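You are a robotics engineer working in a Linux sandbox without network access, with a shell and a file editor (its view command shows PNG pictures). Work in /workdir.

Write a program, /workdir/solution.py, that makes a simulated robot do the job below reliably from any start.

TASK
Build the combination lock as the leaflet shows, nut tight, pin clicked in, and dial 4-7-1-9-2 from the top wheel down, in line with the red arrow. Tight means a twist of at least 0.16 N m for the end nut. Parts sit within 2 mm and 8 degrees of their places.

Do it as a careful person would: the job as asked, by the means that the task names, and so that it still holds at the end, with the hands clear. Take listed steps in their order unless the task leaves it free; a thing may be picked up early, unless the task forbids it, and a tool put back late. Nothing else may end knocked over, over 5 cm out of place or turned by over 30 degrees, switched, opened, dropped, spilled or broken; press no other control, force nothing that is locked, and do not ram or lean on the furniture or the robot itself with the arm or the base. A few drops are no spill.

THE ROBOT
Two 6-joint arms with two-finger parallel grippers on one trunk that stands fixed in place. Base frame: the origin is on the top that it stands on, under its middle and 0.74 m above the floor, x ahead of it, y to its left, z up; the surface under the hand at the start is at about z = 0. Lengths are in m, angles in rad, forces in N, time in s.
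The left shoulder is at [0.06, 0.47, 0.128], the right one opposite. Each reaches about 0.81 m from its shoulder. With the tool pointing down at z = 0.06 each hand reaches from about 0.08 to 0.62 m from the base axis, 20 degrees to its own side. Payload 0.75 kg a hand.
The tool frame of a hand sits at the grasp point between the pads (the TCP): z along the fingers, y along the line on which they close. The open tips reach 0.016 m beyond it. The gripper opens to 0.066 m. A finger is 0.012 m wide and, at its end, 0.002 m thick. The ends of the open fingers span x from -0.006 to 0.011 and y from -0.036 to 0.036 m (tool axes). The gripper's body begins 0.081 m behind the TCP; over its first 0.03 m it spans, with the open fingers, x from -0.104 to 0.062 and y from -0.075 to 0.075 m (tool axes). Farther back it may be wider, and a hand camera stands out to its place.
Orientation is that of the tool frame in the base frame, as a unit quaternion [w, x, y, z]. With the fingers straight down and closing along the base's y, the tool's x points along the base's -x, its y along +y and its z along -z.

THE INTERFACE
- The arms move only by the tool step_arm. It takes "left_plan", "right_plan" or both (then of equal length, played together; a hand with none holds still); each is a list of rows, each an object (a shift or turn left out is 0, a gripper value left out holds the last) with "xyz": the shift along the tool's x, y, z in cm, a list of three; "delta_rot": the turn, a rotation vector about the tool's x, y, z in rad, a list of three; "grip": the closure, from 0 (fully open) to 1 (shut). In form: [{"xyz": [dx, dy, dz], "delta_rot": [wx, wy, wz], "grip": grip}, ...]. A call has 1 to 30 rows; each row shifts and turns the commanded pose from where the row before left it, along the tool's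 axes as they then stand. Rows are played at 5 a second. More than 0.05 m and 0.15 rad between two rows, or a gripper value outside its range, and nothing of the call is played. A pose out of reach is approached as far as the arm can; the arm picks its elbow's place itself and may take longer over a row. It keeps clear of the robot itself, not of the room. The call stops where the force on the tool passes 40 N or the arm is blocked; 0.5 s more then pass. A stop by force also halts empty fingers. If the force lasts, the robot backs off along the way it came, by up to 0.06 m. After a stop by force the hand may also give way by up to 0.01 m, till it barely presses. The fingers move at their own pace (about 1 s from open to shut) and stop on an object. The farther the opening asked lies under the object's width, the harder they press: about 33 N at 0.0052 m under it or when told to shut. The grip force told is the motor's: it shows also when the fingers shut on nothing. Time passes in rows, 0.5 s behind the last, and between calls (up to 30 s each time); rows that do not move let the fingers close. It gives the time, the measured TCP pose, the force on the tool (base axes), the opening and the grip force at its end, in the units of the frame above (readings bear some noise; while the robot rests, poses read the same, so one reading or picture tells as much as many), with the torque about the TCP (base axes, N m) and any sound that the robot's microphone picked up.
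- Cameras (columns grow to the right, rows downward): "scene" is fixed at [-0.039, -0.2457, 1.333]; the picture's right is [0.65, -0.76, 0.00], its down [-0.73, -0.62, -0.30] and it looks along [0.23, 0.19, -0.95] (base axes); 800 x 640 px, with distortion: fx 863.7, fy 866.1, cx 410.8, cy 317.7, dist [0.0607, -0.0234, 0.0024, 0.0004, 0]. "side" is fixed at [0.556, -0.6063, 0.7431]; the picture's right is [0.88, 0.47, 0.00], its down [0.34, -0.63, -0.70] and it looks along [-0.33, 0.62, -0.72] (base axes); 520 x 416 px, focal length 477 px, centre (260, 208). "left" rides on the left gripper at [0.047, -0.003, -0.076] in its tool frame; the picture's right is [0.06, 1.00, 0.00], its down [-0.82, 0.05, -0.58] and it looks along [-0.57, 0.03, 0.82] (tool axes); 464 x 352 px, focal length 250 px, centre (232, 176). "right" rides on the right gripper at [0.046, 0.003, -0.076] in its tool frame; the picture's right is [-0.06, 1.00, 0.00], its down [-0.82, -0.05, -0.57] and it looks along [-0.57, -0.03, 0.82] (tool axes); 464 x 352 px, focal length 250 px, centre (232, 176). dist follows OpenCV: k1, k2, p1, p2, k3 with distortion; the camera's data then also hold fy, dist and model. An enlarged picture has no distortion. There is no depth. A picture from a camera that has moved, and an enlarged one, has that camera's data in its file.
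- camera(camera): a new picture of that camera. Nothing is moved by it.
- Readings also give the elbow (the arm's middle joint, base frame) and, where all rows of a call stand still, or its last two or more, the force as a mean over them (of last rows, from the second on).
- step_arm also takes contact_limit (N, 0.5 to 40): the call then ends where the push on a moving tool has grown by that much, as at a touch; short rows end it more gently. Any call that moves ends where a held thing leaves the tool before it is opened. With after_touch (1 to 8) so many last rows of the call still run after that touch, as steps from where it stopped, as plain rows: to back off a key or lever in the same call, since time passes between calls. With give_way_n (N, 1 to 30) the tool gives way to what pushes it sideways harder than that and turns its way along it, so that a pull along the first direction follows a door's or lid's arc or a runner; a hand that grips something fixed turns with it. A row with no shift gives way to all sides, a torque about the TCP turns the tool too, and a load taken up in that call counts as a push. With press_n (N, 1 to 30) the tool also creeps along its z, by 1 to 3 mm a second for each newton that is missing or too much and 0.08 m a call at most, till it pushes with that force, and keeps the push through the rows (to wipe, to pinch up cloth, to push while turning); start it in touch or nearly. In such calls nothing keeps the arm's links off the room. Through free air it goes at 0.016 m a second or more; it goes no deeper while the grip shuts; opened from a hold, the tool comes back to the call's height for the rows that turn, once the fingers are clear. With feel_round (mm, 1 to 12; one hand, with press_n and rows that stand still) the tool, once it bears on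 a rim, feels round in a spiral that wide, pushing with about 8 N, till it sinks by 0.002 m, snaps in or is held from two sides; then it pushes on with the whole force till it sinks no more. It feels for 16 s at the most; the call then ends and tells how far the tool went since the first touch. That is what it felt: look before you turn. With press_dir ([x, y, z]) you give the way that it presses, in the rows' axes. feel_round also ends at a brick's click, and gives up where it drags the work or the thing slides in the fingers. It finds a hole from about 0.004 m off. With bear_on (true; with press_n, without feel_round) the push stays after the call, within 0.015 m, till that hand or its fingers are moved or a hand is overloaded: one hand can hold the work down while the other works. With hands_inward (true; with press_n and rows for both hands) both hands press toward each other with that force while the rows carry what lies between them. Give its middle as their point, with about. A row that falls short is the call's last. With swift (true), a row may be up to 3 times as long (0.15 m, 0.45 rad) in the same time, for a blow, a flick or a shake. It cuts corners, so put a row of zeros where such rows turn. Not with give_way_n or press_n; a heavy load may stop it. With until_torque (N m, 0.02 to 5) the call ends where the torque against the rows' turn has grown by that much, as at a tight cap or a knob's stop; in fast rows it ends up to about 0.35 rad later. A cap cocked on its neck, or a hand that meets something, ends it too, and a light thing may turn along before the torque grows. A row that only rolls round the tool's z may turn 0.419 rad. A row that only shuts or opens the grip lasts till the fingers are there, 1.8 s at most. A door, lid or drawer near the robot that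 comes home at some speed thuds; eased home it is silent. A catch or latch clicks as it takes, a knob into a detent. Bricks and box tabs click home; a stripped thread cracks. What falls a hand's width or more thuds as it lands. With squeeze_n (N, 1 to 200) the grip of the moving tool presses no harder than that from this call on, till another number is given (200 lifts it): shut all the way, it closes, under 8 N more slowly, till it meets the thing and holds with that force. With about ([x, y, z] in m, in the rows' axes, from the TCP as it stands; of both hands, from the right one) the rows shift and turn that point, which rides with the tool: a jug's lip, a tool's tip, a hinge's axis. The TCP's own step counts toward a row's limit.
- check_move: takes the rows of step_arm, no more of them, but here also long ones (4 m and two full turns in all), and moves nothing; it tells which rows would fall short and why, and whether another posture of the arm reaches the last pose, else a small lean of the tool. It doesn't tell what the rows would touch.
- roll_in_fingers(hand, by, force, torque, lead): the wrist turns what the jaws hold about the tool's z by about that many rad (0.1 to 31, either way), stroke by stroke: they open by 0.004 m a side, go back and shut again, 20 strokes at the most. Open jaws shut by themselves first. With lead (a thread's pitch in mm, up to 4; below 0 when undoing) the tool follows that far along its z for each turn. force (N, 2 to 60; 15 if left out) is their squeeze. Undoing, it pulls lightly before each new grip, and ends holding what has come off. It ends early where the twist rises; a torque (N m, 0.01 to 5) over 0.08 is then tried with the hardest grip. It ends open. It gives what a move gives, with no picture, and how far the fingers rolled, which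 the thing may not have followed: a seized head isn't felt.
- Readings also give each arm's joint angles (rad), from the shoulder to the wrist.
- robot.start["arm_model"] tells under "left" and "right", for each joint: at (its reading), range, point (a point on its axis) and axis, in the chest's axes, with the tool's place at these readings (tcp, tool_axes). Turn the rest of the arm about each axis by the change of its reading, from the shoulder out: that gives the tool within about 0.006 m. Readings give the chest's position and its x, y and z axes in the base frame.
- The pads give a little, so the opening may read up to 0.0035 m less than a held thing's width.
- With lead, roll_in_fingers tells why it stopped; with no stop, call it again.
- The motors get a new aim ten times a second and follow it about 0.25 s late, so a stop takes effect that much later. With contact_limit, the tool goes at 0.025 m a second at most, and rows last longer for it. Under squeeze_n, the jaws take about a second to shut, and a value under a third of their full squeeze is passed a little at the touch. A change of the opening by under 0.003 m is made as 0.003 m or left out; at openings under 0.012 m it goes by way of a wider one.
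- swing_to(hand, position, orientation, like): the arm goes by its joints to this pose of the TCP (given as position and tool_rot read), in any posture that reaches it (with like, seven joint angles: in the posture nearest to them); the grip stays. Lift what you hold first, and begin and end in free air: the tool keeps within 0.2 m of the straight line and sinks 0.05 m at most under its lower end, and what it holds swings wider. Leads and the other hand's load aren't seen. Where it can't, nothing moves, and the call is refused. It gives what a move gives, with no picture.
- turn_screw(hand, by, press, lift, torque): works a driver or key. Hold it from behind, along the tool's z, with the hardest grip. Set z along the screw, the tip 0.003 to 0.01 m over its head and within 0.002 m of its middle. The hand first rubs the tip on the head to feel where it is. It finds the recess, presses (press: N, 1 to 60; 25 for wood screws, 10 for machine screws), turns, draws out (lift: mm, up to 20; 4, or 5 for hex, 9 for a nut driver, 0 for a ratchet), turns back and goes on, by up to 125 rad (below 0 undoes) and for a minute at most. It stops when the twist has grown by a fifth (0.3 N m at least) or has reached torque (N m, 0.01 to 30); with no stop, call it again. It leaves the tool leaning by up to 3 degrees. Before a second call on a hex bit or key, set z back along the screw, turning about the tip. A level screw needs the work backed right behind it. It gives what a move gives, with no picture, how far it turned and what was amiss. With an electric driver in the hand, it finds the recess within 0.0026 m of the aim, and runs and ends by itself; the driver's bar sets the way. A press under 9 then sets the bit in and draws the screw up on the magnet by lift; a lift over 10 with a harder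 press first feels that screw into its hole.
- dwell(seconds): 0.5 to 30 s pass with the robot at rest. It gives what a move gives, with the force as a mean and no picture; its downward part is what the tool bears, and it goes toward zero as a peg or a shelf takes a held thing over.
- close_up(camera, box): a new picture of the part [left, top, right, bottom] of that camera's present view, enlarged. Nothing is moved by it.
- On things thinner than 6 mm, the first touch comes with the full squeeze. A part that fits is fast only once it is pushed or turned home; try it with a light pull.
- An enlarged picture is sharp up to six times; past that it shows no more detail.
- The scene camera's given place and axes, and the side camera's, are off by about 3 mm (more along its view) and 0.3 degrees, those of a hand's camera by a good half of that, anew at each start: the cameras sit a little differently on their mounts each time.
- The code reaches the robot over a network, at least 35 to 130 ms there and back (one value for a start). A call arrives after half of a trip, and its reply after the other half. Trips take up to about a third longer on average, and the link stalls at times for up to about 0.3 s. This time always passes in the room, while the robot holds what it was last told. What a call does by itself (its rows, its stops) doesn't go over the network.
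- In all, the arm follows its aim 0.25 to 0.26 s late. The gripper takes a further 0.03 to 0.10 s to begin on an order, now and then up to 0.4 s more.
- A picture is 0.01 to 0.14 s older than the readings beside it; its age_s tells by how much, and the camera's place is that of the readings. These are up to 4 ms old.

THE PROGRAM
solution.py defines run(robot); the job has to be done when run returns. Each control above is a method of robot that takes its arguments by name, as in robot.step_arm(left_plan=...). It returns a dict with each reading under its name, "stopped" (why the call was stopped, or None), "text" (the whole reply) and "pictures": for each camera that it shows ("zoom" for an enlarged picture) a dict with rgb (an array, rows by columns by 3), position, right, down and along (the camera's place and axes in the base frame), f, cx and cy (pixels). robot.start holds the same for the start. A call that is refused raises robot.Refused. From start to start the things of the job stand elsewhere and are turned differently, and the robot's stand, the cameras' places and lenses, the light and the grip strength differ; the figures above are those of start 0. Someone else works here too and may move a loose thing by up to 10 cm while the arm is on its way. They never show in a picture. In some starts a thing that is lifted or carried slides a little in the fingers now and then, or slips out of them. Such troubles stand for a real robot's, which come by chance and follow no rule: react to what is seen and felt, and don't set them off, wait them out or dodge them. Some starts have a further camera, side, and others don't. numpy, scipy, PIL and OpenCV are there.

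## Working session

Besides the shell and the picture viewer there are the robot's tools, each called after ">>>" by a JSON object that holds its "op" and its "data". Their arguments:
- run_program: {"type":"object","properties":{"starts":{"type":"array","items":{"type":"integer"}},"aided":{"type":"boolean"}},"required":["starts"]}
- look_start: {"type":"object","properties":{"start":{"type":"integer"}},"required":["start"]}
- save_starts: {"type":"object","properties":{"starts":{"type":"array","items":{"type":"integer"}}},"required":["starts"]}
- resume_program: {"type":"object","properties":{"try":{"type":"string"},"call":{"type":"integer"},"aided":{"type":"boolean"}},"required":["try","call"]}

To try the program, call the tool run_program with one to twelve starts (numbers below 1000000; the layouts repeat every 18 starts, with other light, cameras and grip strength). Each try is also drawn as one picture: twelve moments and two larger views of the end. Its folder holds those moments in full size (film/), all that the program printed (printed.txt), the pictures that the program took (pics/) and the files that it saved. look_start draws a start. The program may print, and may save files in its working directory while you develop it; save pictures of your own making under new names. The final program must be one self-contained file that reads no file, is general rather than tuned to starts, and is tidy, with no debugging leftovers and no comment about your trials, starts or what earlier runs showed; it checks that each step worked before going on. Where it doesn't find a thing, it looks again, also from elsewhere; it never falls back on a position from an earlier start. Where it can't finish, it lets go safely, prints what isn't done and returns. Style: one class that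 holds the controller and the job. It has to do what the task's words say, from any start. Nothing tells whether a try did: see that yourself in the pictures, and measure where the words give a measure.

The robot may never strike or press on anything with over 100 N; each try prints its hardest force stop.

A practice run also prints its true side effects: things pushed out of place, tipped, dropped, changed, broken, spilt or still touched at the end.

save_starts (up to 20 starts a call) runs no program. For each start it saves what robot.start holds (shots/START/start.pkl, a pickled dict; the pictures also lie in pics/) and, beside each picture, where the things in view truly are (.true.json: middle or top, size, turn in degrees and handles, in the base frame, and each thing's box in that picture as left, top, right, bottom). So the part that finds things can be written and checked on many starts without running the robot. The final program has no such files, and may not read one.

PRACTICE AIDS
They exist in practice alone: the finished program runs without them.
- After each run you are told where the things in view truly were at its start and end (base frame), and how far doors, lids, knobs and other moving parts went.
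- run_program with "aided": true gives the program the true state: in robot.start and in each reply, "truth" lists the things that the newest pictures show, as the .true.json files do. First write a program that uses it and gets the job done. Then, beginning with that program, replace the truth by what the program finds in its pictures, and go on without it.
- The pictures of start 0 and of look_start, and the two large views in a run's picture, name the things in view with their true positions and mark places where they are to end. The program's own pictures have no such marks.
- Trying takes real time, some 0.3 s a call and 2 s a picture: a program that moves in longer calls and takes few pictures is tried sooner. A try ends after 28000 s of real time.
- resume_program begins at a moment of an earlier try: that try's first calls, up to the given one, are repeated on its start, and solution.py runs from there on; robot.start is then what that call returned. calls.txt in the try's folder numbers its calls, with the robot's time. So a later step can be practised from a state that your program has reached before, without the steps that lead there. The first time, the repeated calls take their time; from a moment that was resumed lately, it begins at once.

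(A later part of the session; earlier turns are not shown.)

>>> {"op": "run_program", "data": {"starts": [216,217,218,219,220,221,222,223,224,225], "aided": true}}

```text
start 216: the program ran to its end; ended at 80 s after 83 calls; force stops 0; side effects: none; picture: runs/052_start216/film.png
truly, at the start (base frame, m): wheel hub middle [0.322, 0.243, 0.006], turned -57.0 degrees; number wheel middle [0.407, 0.086, 0.004], turned -135.0 degrees; wheel hub middle [0.395, 0.234, 0.006], turned 40.0 degrees; number wheel middle [0.293, 0.079, 0.004], turned -29.0 degrees; wheel hub middle [0.278, 0.351, 0.006], turned 167.0 degrees; number wheel middle [0.358, -0.168, 0.004], turned 96.0 degrees; wheel hub middle [0.509, -0.063, 0.006], turned 76.0 degrees; number wheel middle [0.259, -0.339, 0.004], turned -116.0 degrees; wheel hub middle [0.294, -0.036, 0.006], turned -96.0 degrees; number wheel middle [0.286, -0.255, 0.004], turned -62.0 degrees; thrust collar middle [0.479, 0.088, 0.004], turned 59.0 degrees; end nut middle [0.323, 0.162, 0.005], turned 141.0 degrees; locking pin middle [0.403, -0.274, 0.044], turned -86.0 degrees; combination lock body middle [0.368, -0.03, 0.063], turned -90.0 degrees; pin stand middle [0.403, -0.274, 0.017], turned -86.0 degrees; combination lock leaflet middle [0.649, -0.01, 0.133], turned -89.0 degrees
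truly, at the end (base frame, m): wheel hub middle [0.322, 0.243, 0.006], turned -57.0 degrees; number wheel middle [0.407, 0.086, 0.004], turned -135.0 degrees; wheel hub middle [0.395, 0.234, 0.006], turned 40.0 degrees; number wheel middle [0.293, 0.079, 0.004], turned -29.0 degrees; wheel hub middle [0.278, 0.351, 0.006], turned 167.0 degrees; number wheel middle [0.358, -0.168, 0.004], turned 96.0 degrees; wheel hub middle [0.509, -0.063, 0.006], turned 76.0 degrees; number wheel middle [0.259, -0.339, 0.004], turned -116.0 degrees; wheel hub middle [0.369, -0.029, 0.048], turned -87.0 degrees; number wheel middle [0.286, -0.255, 0.004], turned -62.0 degrees; thrust collar middle [0.479, 0.088, 0.004], turned 59.0 degrees; end nut middle [0.323, 0.162, 0.005], turned 141.0 degrees; locking pin middle [0.403, -0.274, 0.044], turned -86.0 degrees; pin stand middle [0.403, -0.274, 0.017], turned -86.0 degrees; combination lock body middle [0.367, -0.03, 0.063], turned -90.0 degrees

             ~^^^^^^^^^^^^^^^
  File "solution.py", line 1276, in sight_part
    part.frame = turned_to_digits(view, side_up(view, part.frame), not part.surveyed)
                                        ~~~~~~~^^^^^^^^^^^^^^^^^^
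TypeError: side_up() missing 1 required positional argument: 'margin'

start 217: the program ran to its end; ended at 96 s after 110 calls; force stops 0; side effects: none; picture: runs/052_start217/film.png
truly, at the start (base frame, m): wheel hub middle [0.194, 0.034, 0.006], turned -9.0 degrees; number wheel middle [0.146, 0.095, 0.004], turned 43.0 degrees; wheel hub middle [0.503, 0.388, 0.006], turned 142.0 degrees; number wheel middle [0.237, 0.119, 0.004], turned 125.0 degrees; wheel hub middle [0.44, 0.122, 0.006], turned 160.0 degrees; number wheel middle [0.436, 0.026, 0.004], turned -63.0 degrees; wheel hub middle [0.356, 0.018, 0.006], turned -70.0 degrees; number wheel middle [0.249, -0.162, 0.004], turned 12.0 degrees; wheel hub middle [0.278, 0.506, 0.006], turned 160.0 degrees; number wheel middle [0.256, -0.038, 0.004], turned -51.0 degrees; thrust collar middle [0.235, 0.179, 0.004], turned 7.0 degrees; end nut middle [0.239, 0.372, 0.005], turned 124.0 degrees; locking pin middle [0.36, -0.088, 0.044], turned -79.0 degrees; combination lock body middle [0.318, 0.12, 0.063], turned -90.0 degrees; pin stand middle [0.36, -0.088, 0.017], turned -79.0 degrees; combination lock leaflet middle [0.587, 0.068, 0.133], turned -93.0 degrees
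truly, at the end (base frame, m): wheel hub middle [0.194, 0.034, 0.006], turned -9.0 degrees; number wheel middle [0.146, 0.095, 0.004], turned 43.0 degrees; wheel hub middle [0.503, 0.388, 0.006], turned 142.0 degrees; number wheel middle [0.237, 0.119, 0.004], turned 125.0 degrees; wheel hub middle [0.44, 0.122, 0.006], turned 160.0 degrees; number wheel middle [0.436, 0.026, 0.004], turned -63.0 degrees; wheel hub middle [0.356, 0.018, 0.006], turned -70.0 degrees; number wheel middle [0.249, -0.162, 0.004], turned 12.0 degrees; wheel hub middle [0.32, 0.12, 0.048], turned 90.0 degrees; number wheel middle [0.269, -0.101, 0.004], turned -51.0 degrees; thrust collar middle [0.235, 0.179, 0.004], turned 7.0 degrees; end nut middle [0.239, 0.372, 0.005], turned 124.0 degrees; locking pin middle [0.36, -0.088, 0.044], turned -79.0 degrees; combination lock body middle [0.318, 0.12, 0.063], turned -90.0 degrees; pin stand middle [0.36, -0.088, 0.017], turned -79.0 degrees; combination lock leaflet middle [0.587, 0.068, 0.133], turned -93.0 degrees

             ~^^^^^^^^^^^^^^^
  File "solution.py", line 1276, in sight_part
    part.frame = turned_to_digits(view, side_up(view, part.frame), not part.surveyed)
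                                        ~~~~~~~^^^^^^^^^^^^^^^^^^
TypeError: side_up() missing 1 required positional argument: 'margin'

start 218: the program ran to its end; ended at 119 s after 128 calls; force stops 0; side effects: none; picture: runs/052_start218/film.png
truly, at the start (base frame, m): wheel hub middle [0.34, 0.255, 0.006], turned 135.0 degrees; number wheel middle [0.076, -0.018, 0.004], turned 89.0 degrees; wheel hub middle [0.217, 0.322, 0.006], turned -115.0 degrees; number wheel middle [0.234, -0.134, 0.004], turned 169.0 degrees; wheel hub middle [0.106, 0.062, 0.006], turned -58.0 degrees; number wheel middle [0.289, -0.313, 0.004], turned 42.0 degrees; wheel hub middle [0.249, 0.164, 0.006], turned 172.0 degrees; number wheel middle [0.147, -0.253, 0.004], turned -117.0 degrees; wheel hub middle [0.335, 0.175, 0.006], turned -23.0 degrees; number wheel middle [0.328, 0.013, 0.004], turned 14.0 degrees; thrust collar middle [-0.02, 0.283, 0.004], turned -121.0 degrees; end nut middle [0.017, 0.145, 0.005], turned -21.0 degrees; locking pin middle [0.23, -0.235, 0.044], turned -96.0 degrees; pin stand middle [0.23, -0.235, 0.017], turned -96.0 degrees; combination lock body middle [0.218, 0.02, 0.063], turned -90.0 degrees; combination lock leaflet middle [0.488, 0.039, 0.133], turned -89.0 degrees
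truly, at the end (base frame, m): wheel hub middle [0.22, 0.02, 0.048], turned 88.0 degrees; number wheel middle [0.076, -0.018, 0.004], turned 89.0 degrees; wheel hub middle [0.242, 0.195, 0.006], turned -100.0 degrees; number wheel middle [0.234, -0.134, 0.004], turned 169.0 degrees; wheel hub middle [0.106, 0.062, 0.006], turned -58.0 degrees; number wheel middle [0.289, -0.313, 0.004], turned 42.0 degrees; wheel hub middle [0.249, 0.164, 0.006], turned 172.0 degrees; number wheel middle [0.147, -0.253, 0.004], turned -117.0 degrees; wheel hub middle [0.335, 0.175, 0.006], turned -23.0 degrees; number wheel middle [0.328, 0.013, 0.004], turned 14.0 degrees; thrust collar middle [-0.02, 0.283, 0.004], turned -121.0 degrees; end nut middle [0.017, 0.145, 0.005], turned -21.0 degrees; locking pin middle [0.23, -0.235, 0.044], turned -96.0 degrees; combination lock body middle [0.218, 0.02, 0.063], turned -90.0 degrees; combination lock leaflet middle [0.488, 0.039, 0.133], turned -89.0 degrees; pin stand middle [0.23, -0.235, 0.017], turned -96.0 degrees

             ~^^^^^^^^^^^^^^^
  File "solution.py", line 1276, in sight_part
    part.frame = turned_to_digits(view, side_up(view, part.frame), not part.surveyed)
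                                        ~~~~~~~^^^^^^^^^^^^^^^^^^
TypeError: side_up() missing 1 required positional argument: 'margin'

start 219: the program ran to its end; ended at 81 s after 92 calls; force stops 0; side effects: none; picture: runs/052_start219/film.png
truly, at the start (base frame, m): wheel hub middle [0.399, 0.168, 0.006], turned 69.0 degrees; number wheel middle [0.273, -0.544, 0.004], turned -40.0 degrees; wheel hub middle [0.379, 0.018, 0.006], turned -96.0 degrees; number wheel middle [0.403, -0.456, 0.004], turned -36.0 degrees; wheel hub middle [0.253, -0.013, 0.006], turned -84.0 degrees; number wheel middle [0.331, -0.468, 0.004], turned -56.0 degrees; wheel hub middle [0.406, 0.073, 0.006], turned -74.0 degrees; number wheel middle [0.417, -0.042, 0.004], turned 140.0 degrees; wheel hub middle [0.515, 0.129, 0.006], turned -107.0 degrees; number wheel middle [0.415, -0.219, 0.004], turned 36.0 degrees; thrust collar middle [0.246, -0.139, 0.004], turned 8.0 degrees; end nut middle [0.342, 0.086, 0.005], turned -44.0 degrees; locking pin middle [0.381, -0.346, 0.044], turned -77.0 degrees; combination lock body middle [0.318, -0.13, 0.063], turned -90.0 degrees; pin stand middle [0.381, -0.346, 0.017], turned -77.0 degrees; combination lock leaflet middle [0.574, -0.145, 0.133], turned -88.0 degrees
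truly, at the end (base frame, m): wheel hub middle [0.399, 0.168, 0.006], turned 69.0 degrees; number wheel middle [0.273, -0.544, 0.004], turned -40.0 degrees; wheel hub middle [0.379, 0.018, 0.006], turned -96.0 degrees; number wheel middle [0.403, -0.456, 0.004], turned -36.0 degrees; wheel hub middle [0.32, -0.13, 0.048], turned -89.0 degrees; number wheel middle [0.331, -0.468, 0.004], turned -56.0 degrees; wheel hub middle [0.406, 0.073, 0.006], turned -74.0 degrees; number wheel middle [0.417, -0.042, 0.004], turned 140.0 degrees; wheel hub middle [0.515, 0.129, 0.006], turned -107.0 degrees; number wheel middle [0.415, -0.219, 0.004], turned 36.0 degrees; thrust collar middle [0.246, -0.139, 0.004], turned 8.0 degrees; end nut middle [0.342, 0.086, 0.005], turned -44.0 degrees; locking pin middle [0.381, -0.346, 0.044], turned -77.0 degrees; pin stand middle [0.381, -0.346, 0.017], turned -77.0 degrees; combination lock body middle [0.318, -0.13, 0.063], turned -90.0 degrees

             ~^^^^^^^^^^^^^^^
  File "solution.py", line 1276, in sight_part
    part.frame = turned_to_digits(view, side_up(view, part.frame), not part.surveyed)
                                        ~~~~~~~^^^^^^^^^^^^^^^^^^
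TypeError: side_up() missing 1 required positional argument: 'margin'

start 220: the program ran to its end; ended at 74 s after 83 calls; force stops 0; side effects: none; picture: runs/052_start220/film.png
truly, at the start (base frame, m): wheel hub middle [0.403, 0.111, 0.006], turned -137.0 degrees; number wheel middle [0.152, -0.312, 0.004], turned -2.0 degrees; wheel hub middle [0.175, 0.171, 0.006], turned -12.0 degrees; number wheel middle [0.16, -0.076, 0.004], turned -41.0 degrees; wheel hub middle [0.163, -0.01, 0.006], turned 149.0 degrees; number wheel middle [0.311, -0.312, 0.004], turned 5.0 degrees; wheel hub middle [0.232, 0.01, 0.006], turned -111.0 degrees; number wheel middle [0.341, -0.126, 0.004], turned 61.0 degrees; wheel hub middle [0.38, -0.033, 0.006], turned -100.0 degrees; number wheel middle [0.273, -0.447, 0.004], turned -103.0 degrees; thrust collar middle [0.332, 0.021, 0.004], turned -18.0 degrees; end nut middle [0.2, 0.101, 0.005], turned 166.0 degrees; locking pin middle [0.245, -0.182, 0.044], turned -95.0 degrees; pin stand middle [0.245, -0.182, 0.017], turned -95.0 degrees; combination lock body middle [0.268, -0.08, 0.063], turned -90.0 degrees; combination lock leaflet middle [0.553, -0.098, 0.133], turned -90.0 degrees
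truly, at the end (base frame, m): wheel hub middle [0.403, 0.111, 0.006], turned -137.0 degrees; number wheel middle [0.152, -0.312, 0.004], turned -2.0 degrees; wheel hub middle [0.175, 0.171, 0.006], turned -12.0 degrees; number wheel middle [0.16, -0.076, 0.004], turned -41.0 degrees; wheel hub middle [0.163, -0.01, 0.006], turned 149.0 degrees; number wheel middle [0.311, -0.312, 0.004], turned 5.0 degrees; wheel hub middle [0.232, 0.01, 0.006], turned -111.0 degrees; number wheel middle [0.341, -0.126, 0.004], turned 61.0 degrees; wheel hub middle [0.27, -0.08, 0.048], turned -89.0 degrees; number wheel middle [0.273, -0.447, 0.004], turned -103.0 degrees; thrust collar middle [0.332, 0.021, 0.004], turned -18.0 degrees; end nut middle [0.2, 0.101, 0.005], turned 166.0 degrees; locking pin middle [0.245, -0.182, 0.044], turned -95.0 degrees; pin stand middle [0.245, -0.182, 0.017], turned -95.0 degrees; combination lock body middle [0.268, -0.08, 0.063], turned -90.0 degrees; combination lock leaflet middle [0.553, -0.098, 0.133], turned -90.0 degrees

             ~^^^^^^^^^^^^^^^
  File "solution.py", line 1276, in sight_part
    part.frame = turned_to_digits(view, side_up(view, part.frame), not part.surveyed)
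                                        ~~~~~~~^^^^^^^^^^^^^^^^^^
TypeError: side_up() missing 1 required positional argument: 'margin'

start 221: the program ran to its end; ended at 158 s after 166 calls; force stops 0; side effects: none; picture: runs/052_start221/film.png
truly, at the start (base frame, m): wheel hub middle [0.074, 0.26, 0.006], turned 26.0 degrees; number wheel middle [0.178, -0.103, 0.004], turned 30.0 degrees; wheel hub middle [0.225, 0.351, 0.006], turned 28.0 degrees; number wheel middle [0.255, -0.251, 0.004], turned 156.0 degrees; wheel hub middle [-0.03, 0.319, 0.006], turned 15.0 degrees; number wheel middle [-0.068, -0.287, 0.004], turned -5.0 degrees; wheel hub middle [0.279, 0.339, 0.006], turned 92.0 degrees; number wheel middle [0.104, -0.143, 0.004], turned 168.0 degrees; wheel hub middle [0.079, 0.144, 0.006], turned 88.0 degrees; number wheel middle [0.208, 0.05, 0.004], turned 12.0 degrees; thrust collar middle [0.205, 0.123, 0.004], turned 120.0 degrees; end nut middle [-0.085, 0.07, 0.005], turned -99.0 degrees; locking pin middle [0.128, -0.239, 0.044], turned -123.0 degrees; combination lock leaflet middle [0.39, 0.051, 0.133], turned -89.0 degrees; combination lock body middle [0.118, 0.02, 0.063], turned -90.0 degrees; pin stand middle [0.128, -0.239, 0.017], turned -123.0 degrees
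truly, at the end (base frame, m): wheel hub middle [0.074, 0.26, 0.006], turned 26.0 degrees; number wheel middle [0.178, -0.103, 0.004], turned 30.0 degrees; wheel hub middle [0.225, 0.351, 0.006], turned 28.0 degrees; number wheel middle [0.251, -0.169, 0.004], turned 160.0 degrees; wheel hub middle [0.12, 0.02, 0.048], turned 89.0 degrees; number wheel middle [-0.068, -0.287, 0.004], turned -5.0 degrees; wheel hub middle [0.279, 0.339, 0.006], turned 92.0 degrees; number wheel middle [0.104, -0.143, 0.004], turned 168.0 degrees; wheel hub middle [0.079, 0.144, 0.006], turned 88.0 degrees; number wheel middle [0.208, 0.05, 0.004], turned 12.0 degrees; thrust collar middle [0.205, 0.123, 0.004], turned 120.0 degrees; end nut middle [-0.085, 0.07, 0.005], turned -99.0 degrees; locking pin middle [0.128, -0.239, 0.044], turned -123.0 degrees; pin stand middle [0.128, -0.239, 0.017], turned -123.0 degrees; combination lock body middle [0.118, 0.02, 0.063], turned -90.0 degrees; combination lock leaflet middle [0.39, 0.051, 0.133], turned -89.0 degrees

             ~^^^^^^^^^^^^^^^
  File "solution.py", line 1276, in sight_part
    part.frame = turned_to_digits(view, side_up(view, part.frame), not part.surveyed)
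                                        ~~~~~~~^^^^^^^^^^^^^^^^^^
TypeError: side_up() missing 1 required positional argument: 'margin'

start 222: the program ran to its end; ended at 143 s after 152 calls; force stops 0; side effects: none; picture: runs/052_start222/film.png
truly, at the start (base frame, m): wheel hub middle [0.342, 0.343, 0.006], turned 60.0 degrees; number wheel middle [0.259, -0.097, 0.004], turned 92.0 degrees; wheel hub middle [0.453, 0.135, 0.006], turned -133.0 degrees; number wheel middle [0.168, -0.268, 0.004], turned 53.0 degrees; wheel hub middle [0.294, 0.221, 0.006], turned 22.0 degrees; number wheel middle [0.44, -0.121, 0.004], turned -126.0 degrees; wheel hub middle [0.383, 0.075, 0.006], turned -44.0 degrees; number wheel middle [0.216, -0.403, 0.004], turned 55.0 degrees; wheel hub middle [0.522, 0.24, 0.006], turned 116.0 degrees; number wheel middle [0.503, -0.163, 0.004], turned -125.0 degrees; thrust collar middle [0.47, -0.028, 0.004], turned -93.0 degrees; end nut middle [0.237, 0.111, 0.005], turned -47.0 degrees; locking pin middle [0.491, -0.257, 0.044], turned -62.0 degrees; combination lock body middle [0.368, -0.03, 0.063], turned -90.0 degrees; pin stand middle [0.491, -0.257, 0.017], turned -62.0 degrees; combination lock leaflet middle [0.646, -0.046, 0.133], turned -90.0 degrees
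truly, at the end (base frame, m): wheel hub middle [0.342, 0.343, 0.006], turned 60.0 degrees; number wheel middle [0.259, -0.097, 0.004], turned 92.0 degrees; wheel hub middle [0.453, 0.135, 0.006], turned -133.0 degrees; number wheel middle [0.208, -0.227, 0.004], turned 51.0 degrees; wheel hub middle [0.294, 0.221, 0.006], turned 22.0 degrees; number wheel middle [0.44, -0.121, 0.004], turned -126.0 degrees; wheel hub middle [0.383, 0.075, 0.006], turned -44.0 degrees; number wheel middle [0.216, -0.403, 0.004], turned 55.0 degrees; wheel hub middle [0.37, -0.03, 0.048], turned 90.0 degrees; number wheel middle [0.503, -0.163, 0.004], turned -125.0 degrees; thrust collar middle [0.47, -0.028, 0.004], turned -93.0 degrees; end nut middle [0.237, 0.111, 0.005], turned -47.0 degrees; locking pin middle [0.491, -0.257, 0.044], turned -62.0 degrees; combination lock body middle [0.368, -0.03, 0.063], turned -90.0 degrees; pin stand middle [0.491, -0.257, 0.017], turned -62.0 degrees

             ~^^^^^^^^^^^^^^^
  File "solution.py", line 1276, in sight_part
    part.frame = turned_to_digits(view, side_up(view, part.frame), not part.surveyed)
                                        ~~~~~~~^^^^^^^^^^^^^^^^^^
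TypeError: side_up() missing 1 required positional argument: 'margin'

start 223: the program ran to its end; ended at 110 s after 129 calls; force stops 0; side effects: none; picture: runs/052_start223/film.png
truly, at the start (base frame, m): wheel hub middle [0.167, 0.142, 0.006], turned 152.0 degrees; number wheel middle [0.284, -0.118, 0.004], turned 17.0 degrees; wheel hub middle [0.168, 0.262, 0.006], turned -115.0 degrees; number wheel middle [0.162, -0.187, 0.004], turned -85.0 degrees; wheel hub middle [0.162, 0.346, 0.006], turned 120.0 degrees; number wheel middle [0.167, -0.261, 0.004], turned -77.0 degrees; wheel hub middle [0.188, -0.001, 0.006], turned 107.0 degrees; number wheel middle [0.425, -0.196, 0.004], turned -84.0 degrees; wheel hub middle [0.371, 0.029, 0.006], turned -100.0 degrees; number wheel middle [0.26, -0.045, 0.004], turned -24.0 degrees; thrust collar middle [0.336, 0.164, 0.004], turned -123.0 degrees; end nut middle [0.31, 0.408, 0.005], turned 159.0 degrees; locking pin middle [0.372, -0.052, 0.044], turned -99.0 degrees; combination lock body middle [0.268, 0.07, 0.063], turned -90.0 degrees; pin stand middle [0.372, -0.052, 0.017], turned -99.0 degrees; combination lock leaflet middle [0.525, 0.085, 0.133], turned -92.0 degrees
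truly, at the end (base frame, m): wheel hub middle [0.167, 0.142, 0.006], turned 152.0 degrees; number wheel middle [0.284, -0.118, 0.004], turned 17.0 degrees; wheel hub middle [0.185, 0.255, 0.006], turned -114.0 degrees; number wheel middle [0.162, -0.187, 0.004], turned -85.0 degrees; wheel hub middle [0.27, 0.07, 0.048], turned 89.0 degrees; number wheel middle [0.167, -0.261, 0.004], turned -77.0 degrees; wheel hub middle [0.188, -0.001, 0.006], turned 107.0 degrees; number wheel middle [0.425, -0.196, 0.004], turned -84.0 degrees; wheel hub middle [0.371, 0.029, 0.006], turned -100.0 degrees; number wheel middle [0.26, -0.045, 0.004], turned -24.0 degrees; thrust collar middle [0.336, 0.164, 0.004], turned -123.0 degrees; end nut middle [0.31, 0.408, 0.005], turned 159.0 degrees; locking pin middle [0.372, -0.052, 0.044], turned -99.0 degrees; pin stand middle [0.372, -0.052, 0.017], turned -99.0 degrees; combination lock body middle [0.267, 0.07, 0.063], turned -90.0 degrees; combination lock leaflet middle [0.525, 0.085, 0.133], turned -92.0 degrees

             ~^^^^^^^^^^^^^^^
  File "solution.py", line 1276, in sight_part
    part.frame = turned_to_digits(view, side_up(view, part.frame), not part.surveyed)
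                                        ~~~~~~~^^^^^^^^^^^^^^^^^^
TypeError: side_up() missing 1 required positional argument: 'margin'

start 224: the program ran to its end; ended at 115 s after 140 calls; force stops 0; side effects: none; picture: runs/052_start224/film.png
truly, at the start (base frame, m): wheel hub middle [0.012, 0.128, 0.006], turned 13.0 degrees; number wheel middle [0.161, -0.093, 0.004], turned -138.0 degrees; wheel hub middle [0.175, -0.027, 0.006], turned -130.0 degrees; number wheel middle [0.226, -0.449, 0.004], turned -162.0 degrees; wheel hub middle [0.316, -0.017, 0.006], turned -64.0 degrees; number wheel middle [0.347, -0.155, 0.004], turned -145.0 degrees; wheel hub middle [0.097, 0.109, 0.006], turned -120.0 degrees; number wheel middle [0.229, -0.244, 0.004], turned -173.0 degrees; wheel hub middle [0.336, 0.068, 0.006], turned -167.0 degrees; number wheel middle [0.179, -0.177, 0.004], turned 29.0 degrees; thrust collar middle [0.41, -0.172, 0.004], turned -95.0 degrees; end nut middle [0.293, 0.191, 0.005], turned -178.0 degrees; locking pin middle [0.307, -0.299, 0.044], turned -58.0 degrees; pin stand middle [0.307, -0.299, 0.017], turned -58.0 degrees; combination lock body middle [0.268, -0.13, 0.063], turned -90.0 degrees; combination lock leaflet middle [0.547, -0.126, 0.133], turned -90.0 degrees
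truly, at the end (base frame, m): wheel hub middle [0.012, 0.128, 0.006], turned 13.0 degrees; number wheel middle [0.161, -0.093, 0.004], turned -138.0 degrees; wheel hub middle [0.175, -0.027, 0.006], turned -130.0 degrees; number wheel middle [0.226, -0.449, 0.004], turned -162.0 degrees; wheel hub middle [0.269, -0.129, 0.048], turned 91.0 degrees; number wheel middle [0.347, -0.155, 0.004], turned -145.0 degrees; wheel hub middle [0.097, 0.109, 0.006], turned -120.0 degrees; number wheel middle [0.229, -0.244, 0.004], turned -173.0 degrees; wheel hub middle [0.336, 0.068, 0.006], turned -167.0 degrees; number wheel middle [0.179, -0.177, 0.004], turned 29.0 degrees; thrust collar middle [0.41, -0.172, 0.004], turned -95.0 degrees; end nut middle [0.293, 0.191, 0.005], turned -178.0 degrees; locking pin middle [0.307, -0.299, 0.044], turned -58.0 degrees; pin stand middle [0.307, -0.299, 0.017], turned -58.0 degrees; combination lock body middle [0.267, -0.13, 0.063], turned -90.0 degrees; combination lock leaflet middle [0.547, -0.126, 0.133], turned -90.0 degrees

             ~^^^^^^^^^^^^^^^
  File "solution.py", line 1276, in sight_part
    part.frame = turned_to_digits(view, side_up(view, part.frame), not part.surveyed)
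                                        ~~~~~~~^^^^^^^^^^^^^^^^^^
TypeError: side_up() missing 1 required positional argument: 'margin'

start 225: the program ran to its end; ended at 85 s after 84 calls; force stops 0; side effects: none; picture: runs/052_start225/film.png
truly, at the start (base frame, m): wheel hub middle [0.322, -0.092, 0.006], turned 57.0 degrees; number wheel middle [0.28, 0.146, 0.004], turned 42.0 degrees; wheel hub middle [0.041, 0.203, 0.006], turned -60.0 degrees; number wheel middle [0.299, 0.047, 0.004], turned -63.0 degrees; wheel hub middle [0.174, 0.305, 0.006], turned 108.0 degrees; number wheel middle [0.179, -0.245, 0.004], turned -89.0 degrees; wheel hub middle [0.292, 0.217, 0.006], turned -145.0 degrees; number wheel middle [-0.005, -0.147, 0.004], turned 156.0 degrees; wheel hub middle [0.346, 0.294, 0.006], turned 162.0 degrees; number wheel middle [0.07, -0.078, 0.004], turned -174.0 degrees; thrust collar middle [0.231, -0.115, 0.004], turned -46.0 degrees; end nut middle [0.098, 0.068, 0.005], turned 158.0 degrees; locking pin middle [0.285, -0.238, 0.044], turned -125.0 degrees; pin stand middle [0.285, -0.238, 0.017], turned -125.0 degrees; combination lock leaflet middle [0.487, 0.04, 0.133], turned -94.0 degrees; combination lock body middle [0.218, 0.02, 0.063], turned -90.0 degrees
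truly, at the end (base frame, m): wheel hub middle [0.322, -0.092, 0.006], turned 57.0 degrees; number wheel middle [0.28, 0.146, 0.004], turned 42.0 degrees; wheel hub middle [0.041, 0.203, 0.006], turned -60.0 degrees; number wheel middle [0.299, 0.047, 0.004], turned -63.0 degrees; wheel hub middle [0.22, 0.02, 0.048], turned 90.0 degrees; number wheel middle [0.179, -0.245, 0.004], turned -89.0 degrees; wheel hub middle [0.292, 0.217, 0.006], turned -145.0 degrees; number wheel middle [-0.005, -0.147, 0.004], turned 156.0 degrees; wheel hub middle [0.346, 0.294, 0.006], turned 162.0 degrees; number wheel middle [0.07, -0.078, 0.004], turned -174.0 degrees; thrust collar middle [0.231, -0.115, 0.004], turned -46.0 degrees; end nut middle [0.098, 0.068, 0.005], turned 158.0 degrees; locking pin middle [0.285, -0.238, 0.044], turned -125.0 degrees; combination lock body middle [0.218, 0.02, 0.063], turned -90.0 degrees; combination lock leaflet middle [0.487, 0.04, 0.133], turned -94.0 degrees; pin stand middle [0.285, -0.238, 0.017], turned -125.0 degrees

             ~^^^^^^^^^^^^^^^
  File "solution.py", line 1276, in sight_part
    part.frame = turned_to_digits(view, side_up(view, part.frame), not part.surveyed)
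                                        ~~~~~~~^^^^^^^^^^^^^^^^^^
TypeError: side_up() missing 1 required positional argument: 'margin'
```

```bash
cd /workdir && cat build.sh && ls && wc -l src/*.py && diff <(cat src_backup6/*.py) <(cat src/*.py)
```

```text
#!/bin/bash
# build.sh [test.py]: joins the sources; with an argument, the development tail is added
cd /workdir
if [ -n "$1" ]; then cat src/*.py dev_common.py "$@" > solution.py; else cat src/*.py > solution.py; fi
python3 -c "import ast;ast.parse(open('solution.py').read())"
R.pkl
an1.py
an2.py
base.py
build.sh
cal1.py
cal2.py
cal3.py
cal4.py
cal5.py
cal6.py
case.py
dbg.py
dev_common.py
e10.py
e11.py
e12.py
e13.py
e14.py
e15.py
e16.py
e17.py
e18.py
e19.py
e2.py
e20.py
e21.py
e22.py
e23.py
e24.py
e25.py
e26.py
e27.py
e28.py
e29.py
e3.py
e30.py
e31.py
e4.py
e5.py
e6.py
e7.py
e8.py
e9.py
ed.py
final_v5.py
final_v6.py
mont.py
p1.py
p2.py
p3.py
p4.py
pics
plot.py
pnp0.py
runs
shots
solution.py
src
src_backup1
src_backup2
src_backup3
src_backup4
src_backup5
src_backup6
start0
stray_all.pkl
sum.sh
sum2.sh
sv.py
t1.py
t2.py
t3.py
t4.py
t5.py
t6.py
t7.py
t8.py
t8_base.py
t9.py
t9_run.py
v
vis.py
x1.py
x2.py
x3.py
x4.py
x5.py
x6.py
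x7.py
x8.py
x9.py
x_common.py
xs.py
   269 src/10_vis.py
   266 src/20_things.py
   216 src/30_survey.py
    77 src/35_digits.py
  1157 src/40_class.py
  1985 total
712a713,716
>     for fit in fits:
>         axis = fit.frame[:3, 2]
>         if abs(axis[2]) > 0.97:  # it lies on a face
>             fit.frame = nudge(fit.frame, np.r_[0, 0, 0, np.cross(axis, Z_AXIS) * np.sign(axis[2])])
1462c1466
<         for cost, ahead in sorted(options, key=lambda option: option[0])[:25]:
---
>         for rank, (cost, ahead) in enumerate(sorted(options, key=lambda option: option[0])):
1474c1478
<             if len(found) == 5:
---
>             if len(found) == 5 or found and rank > 23:
```

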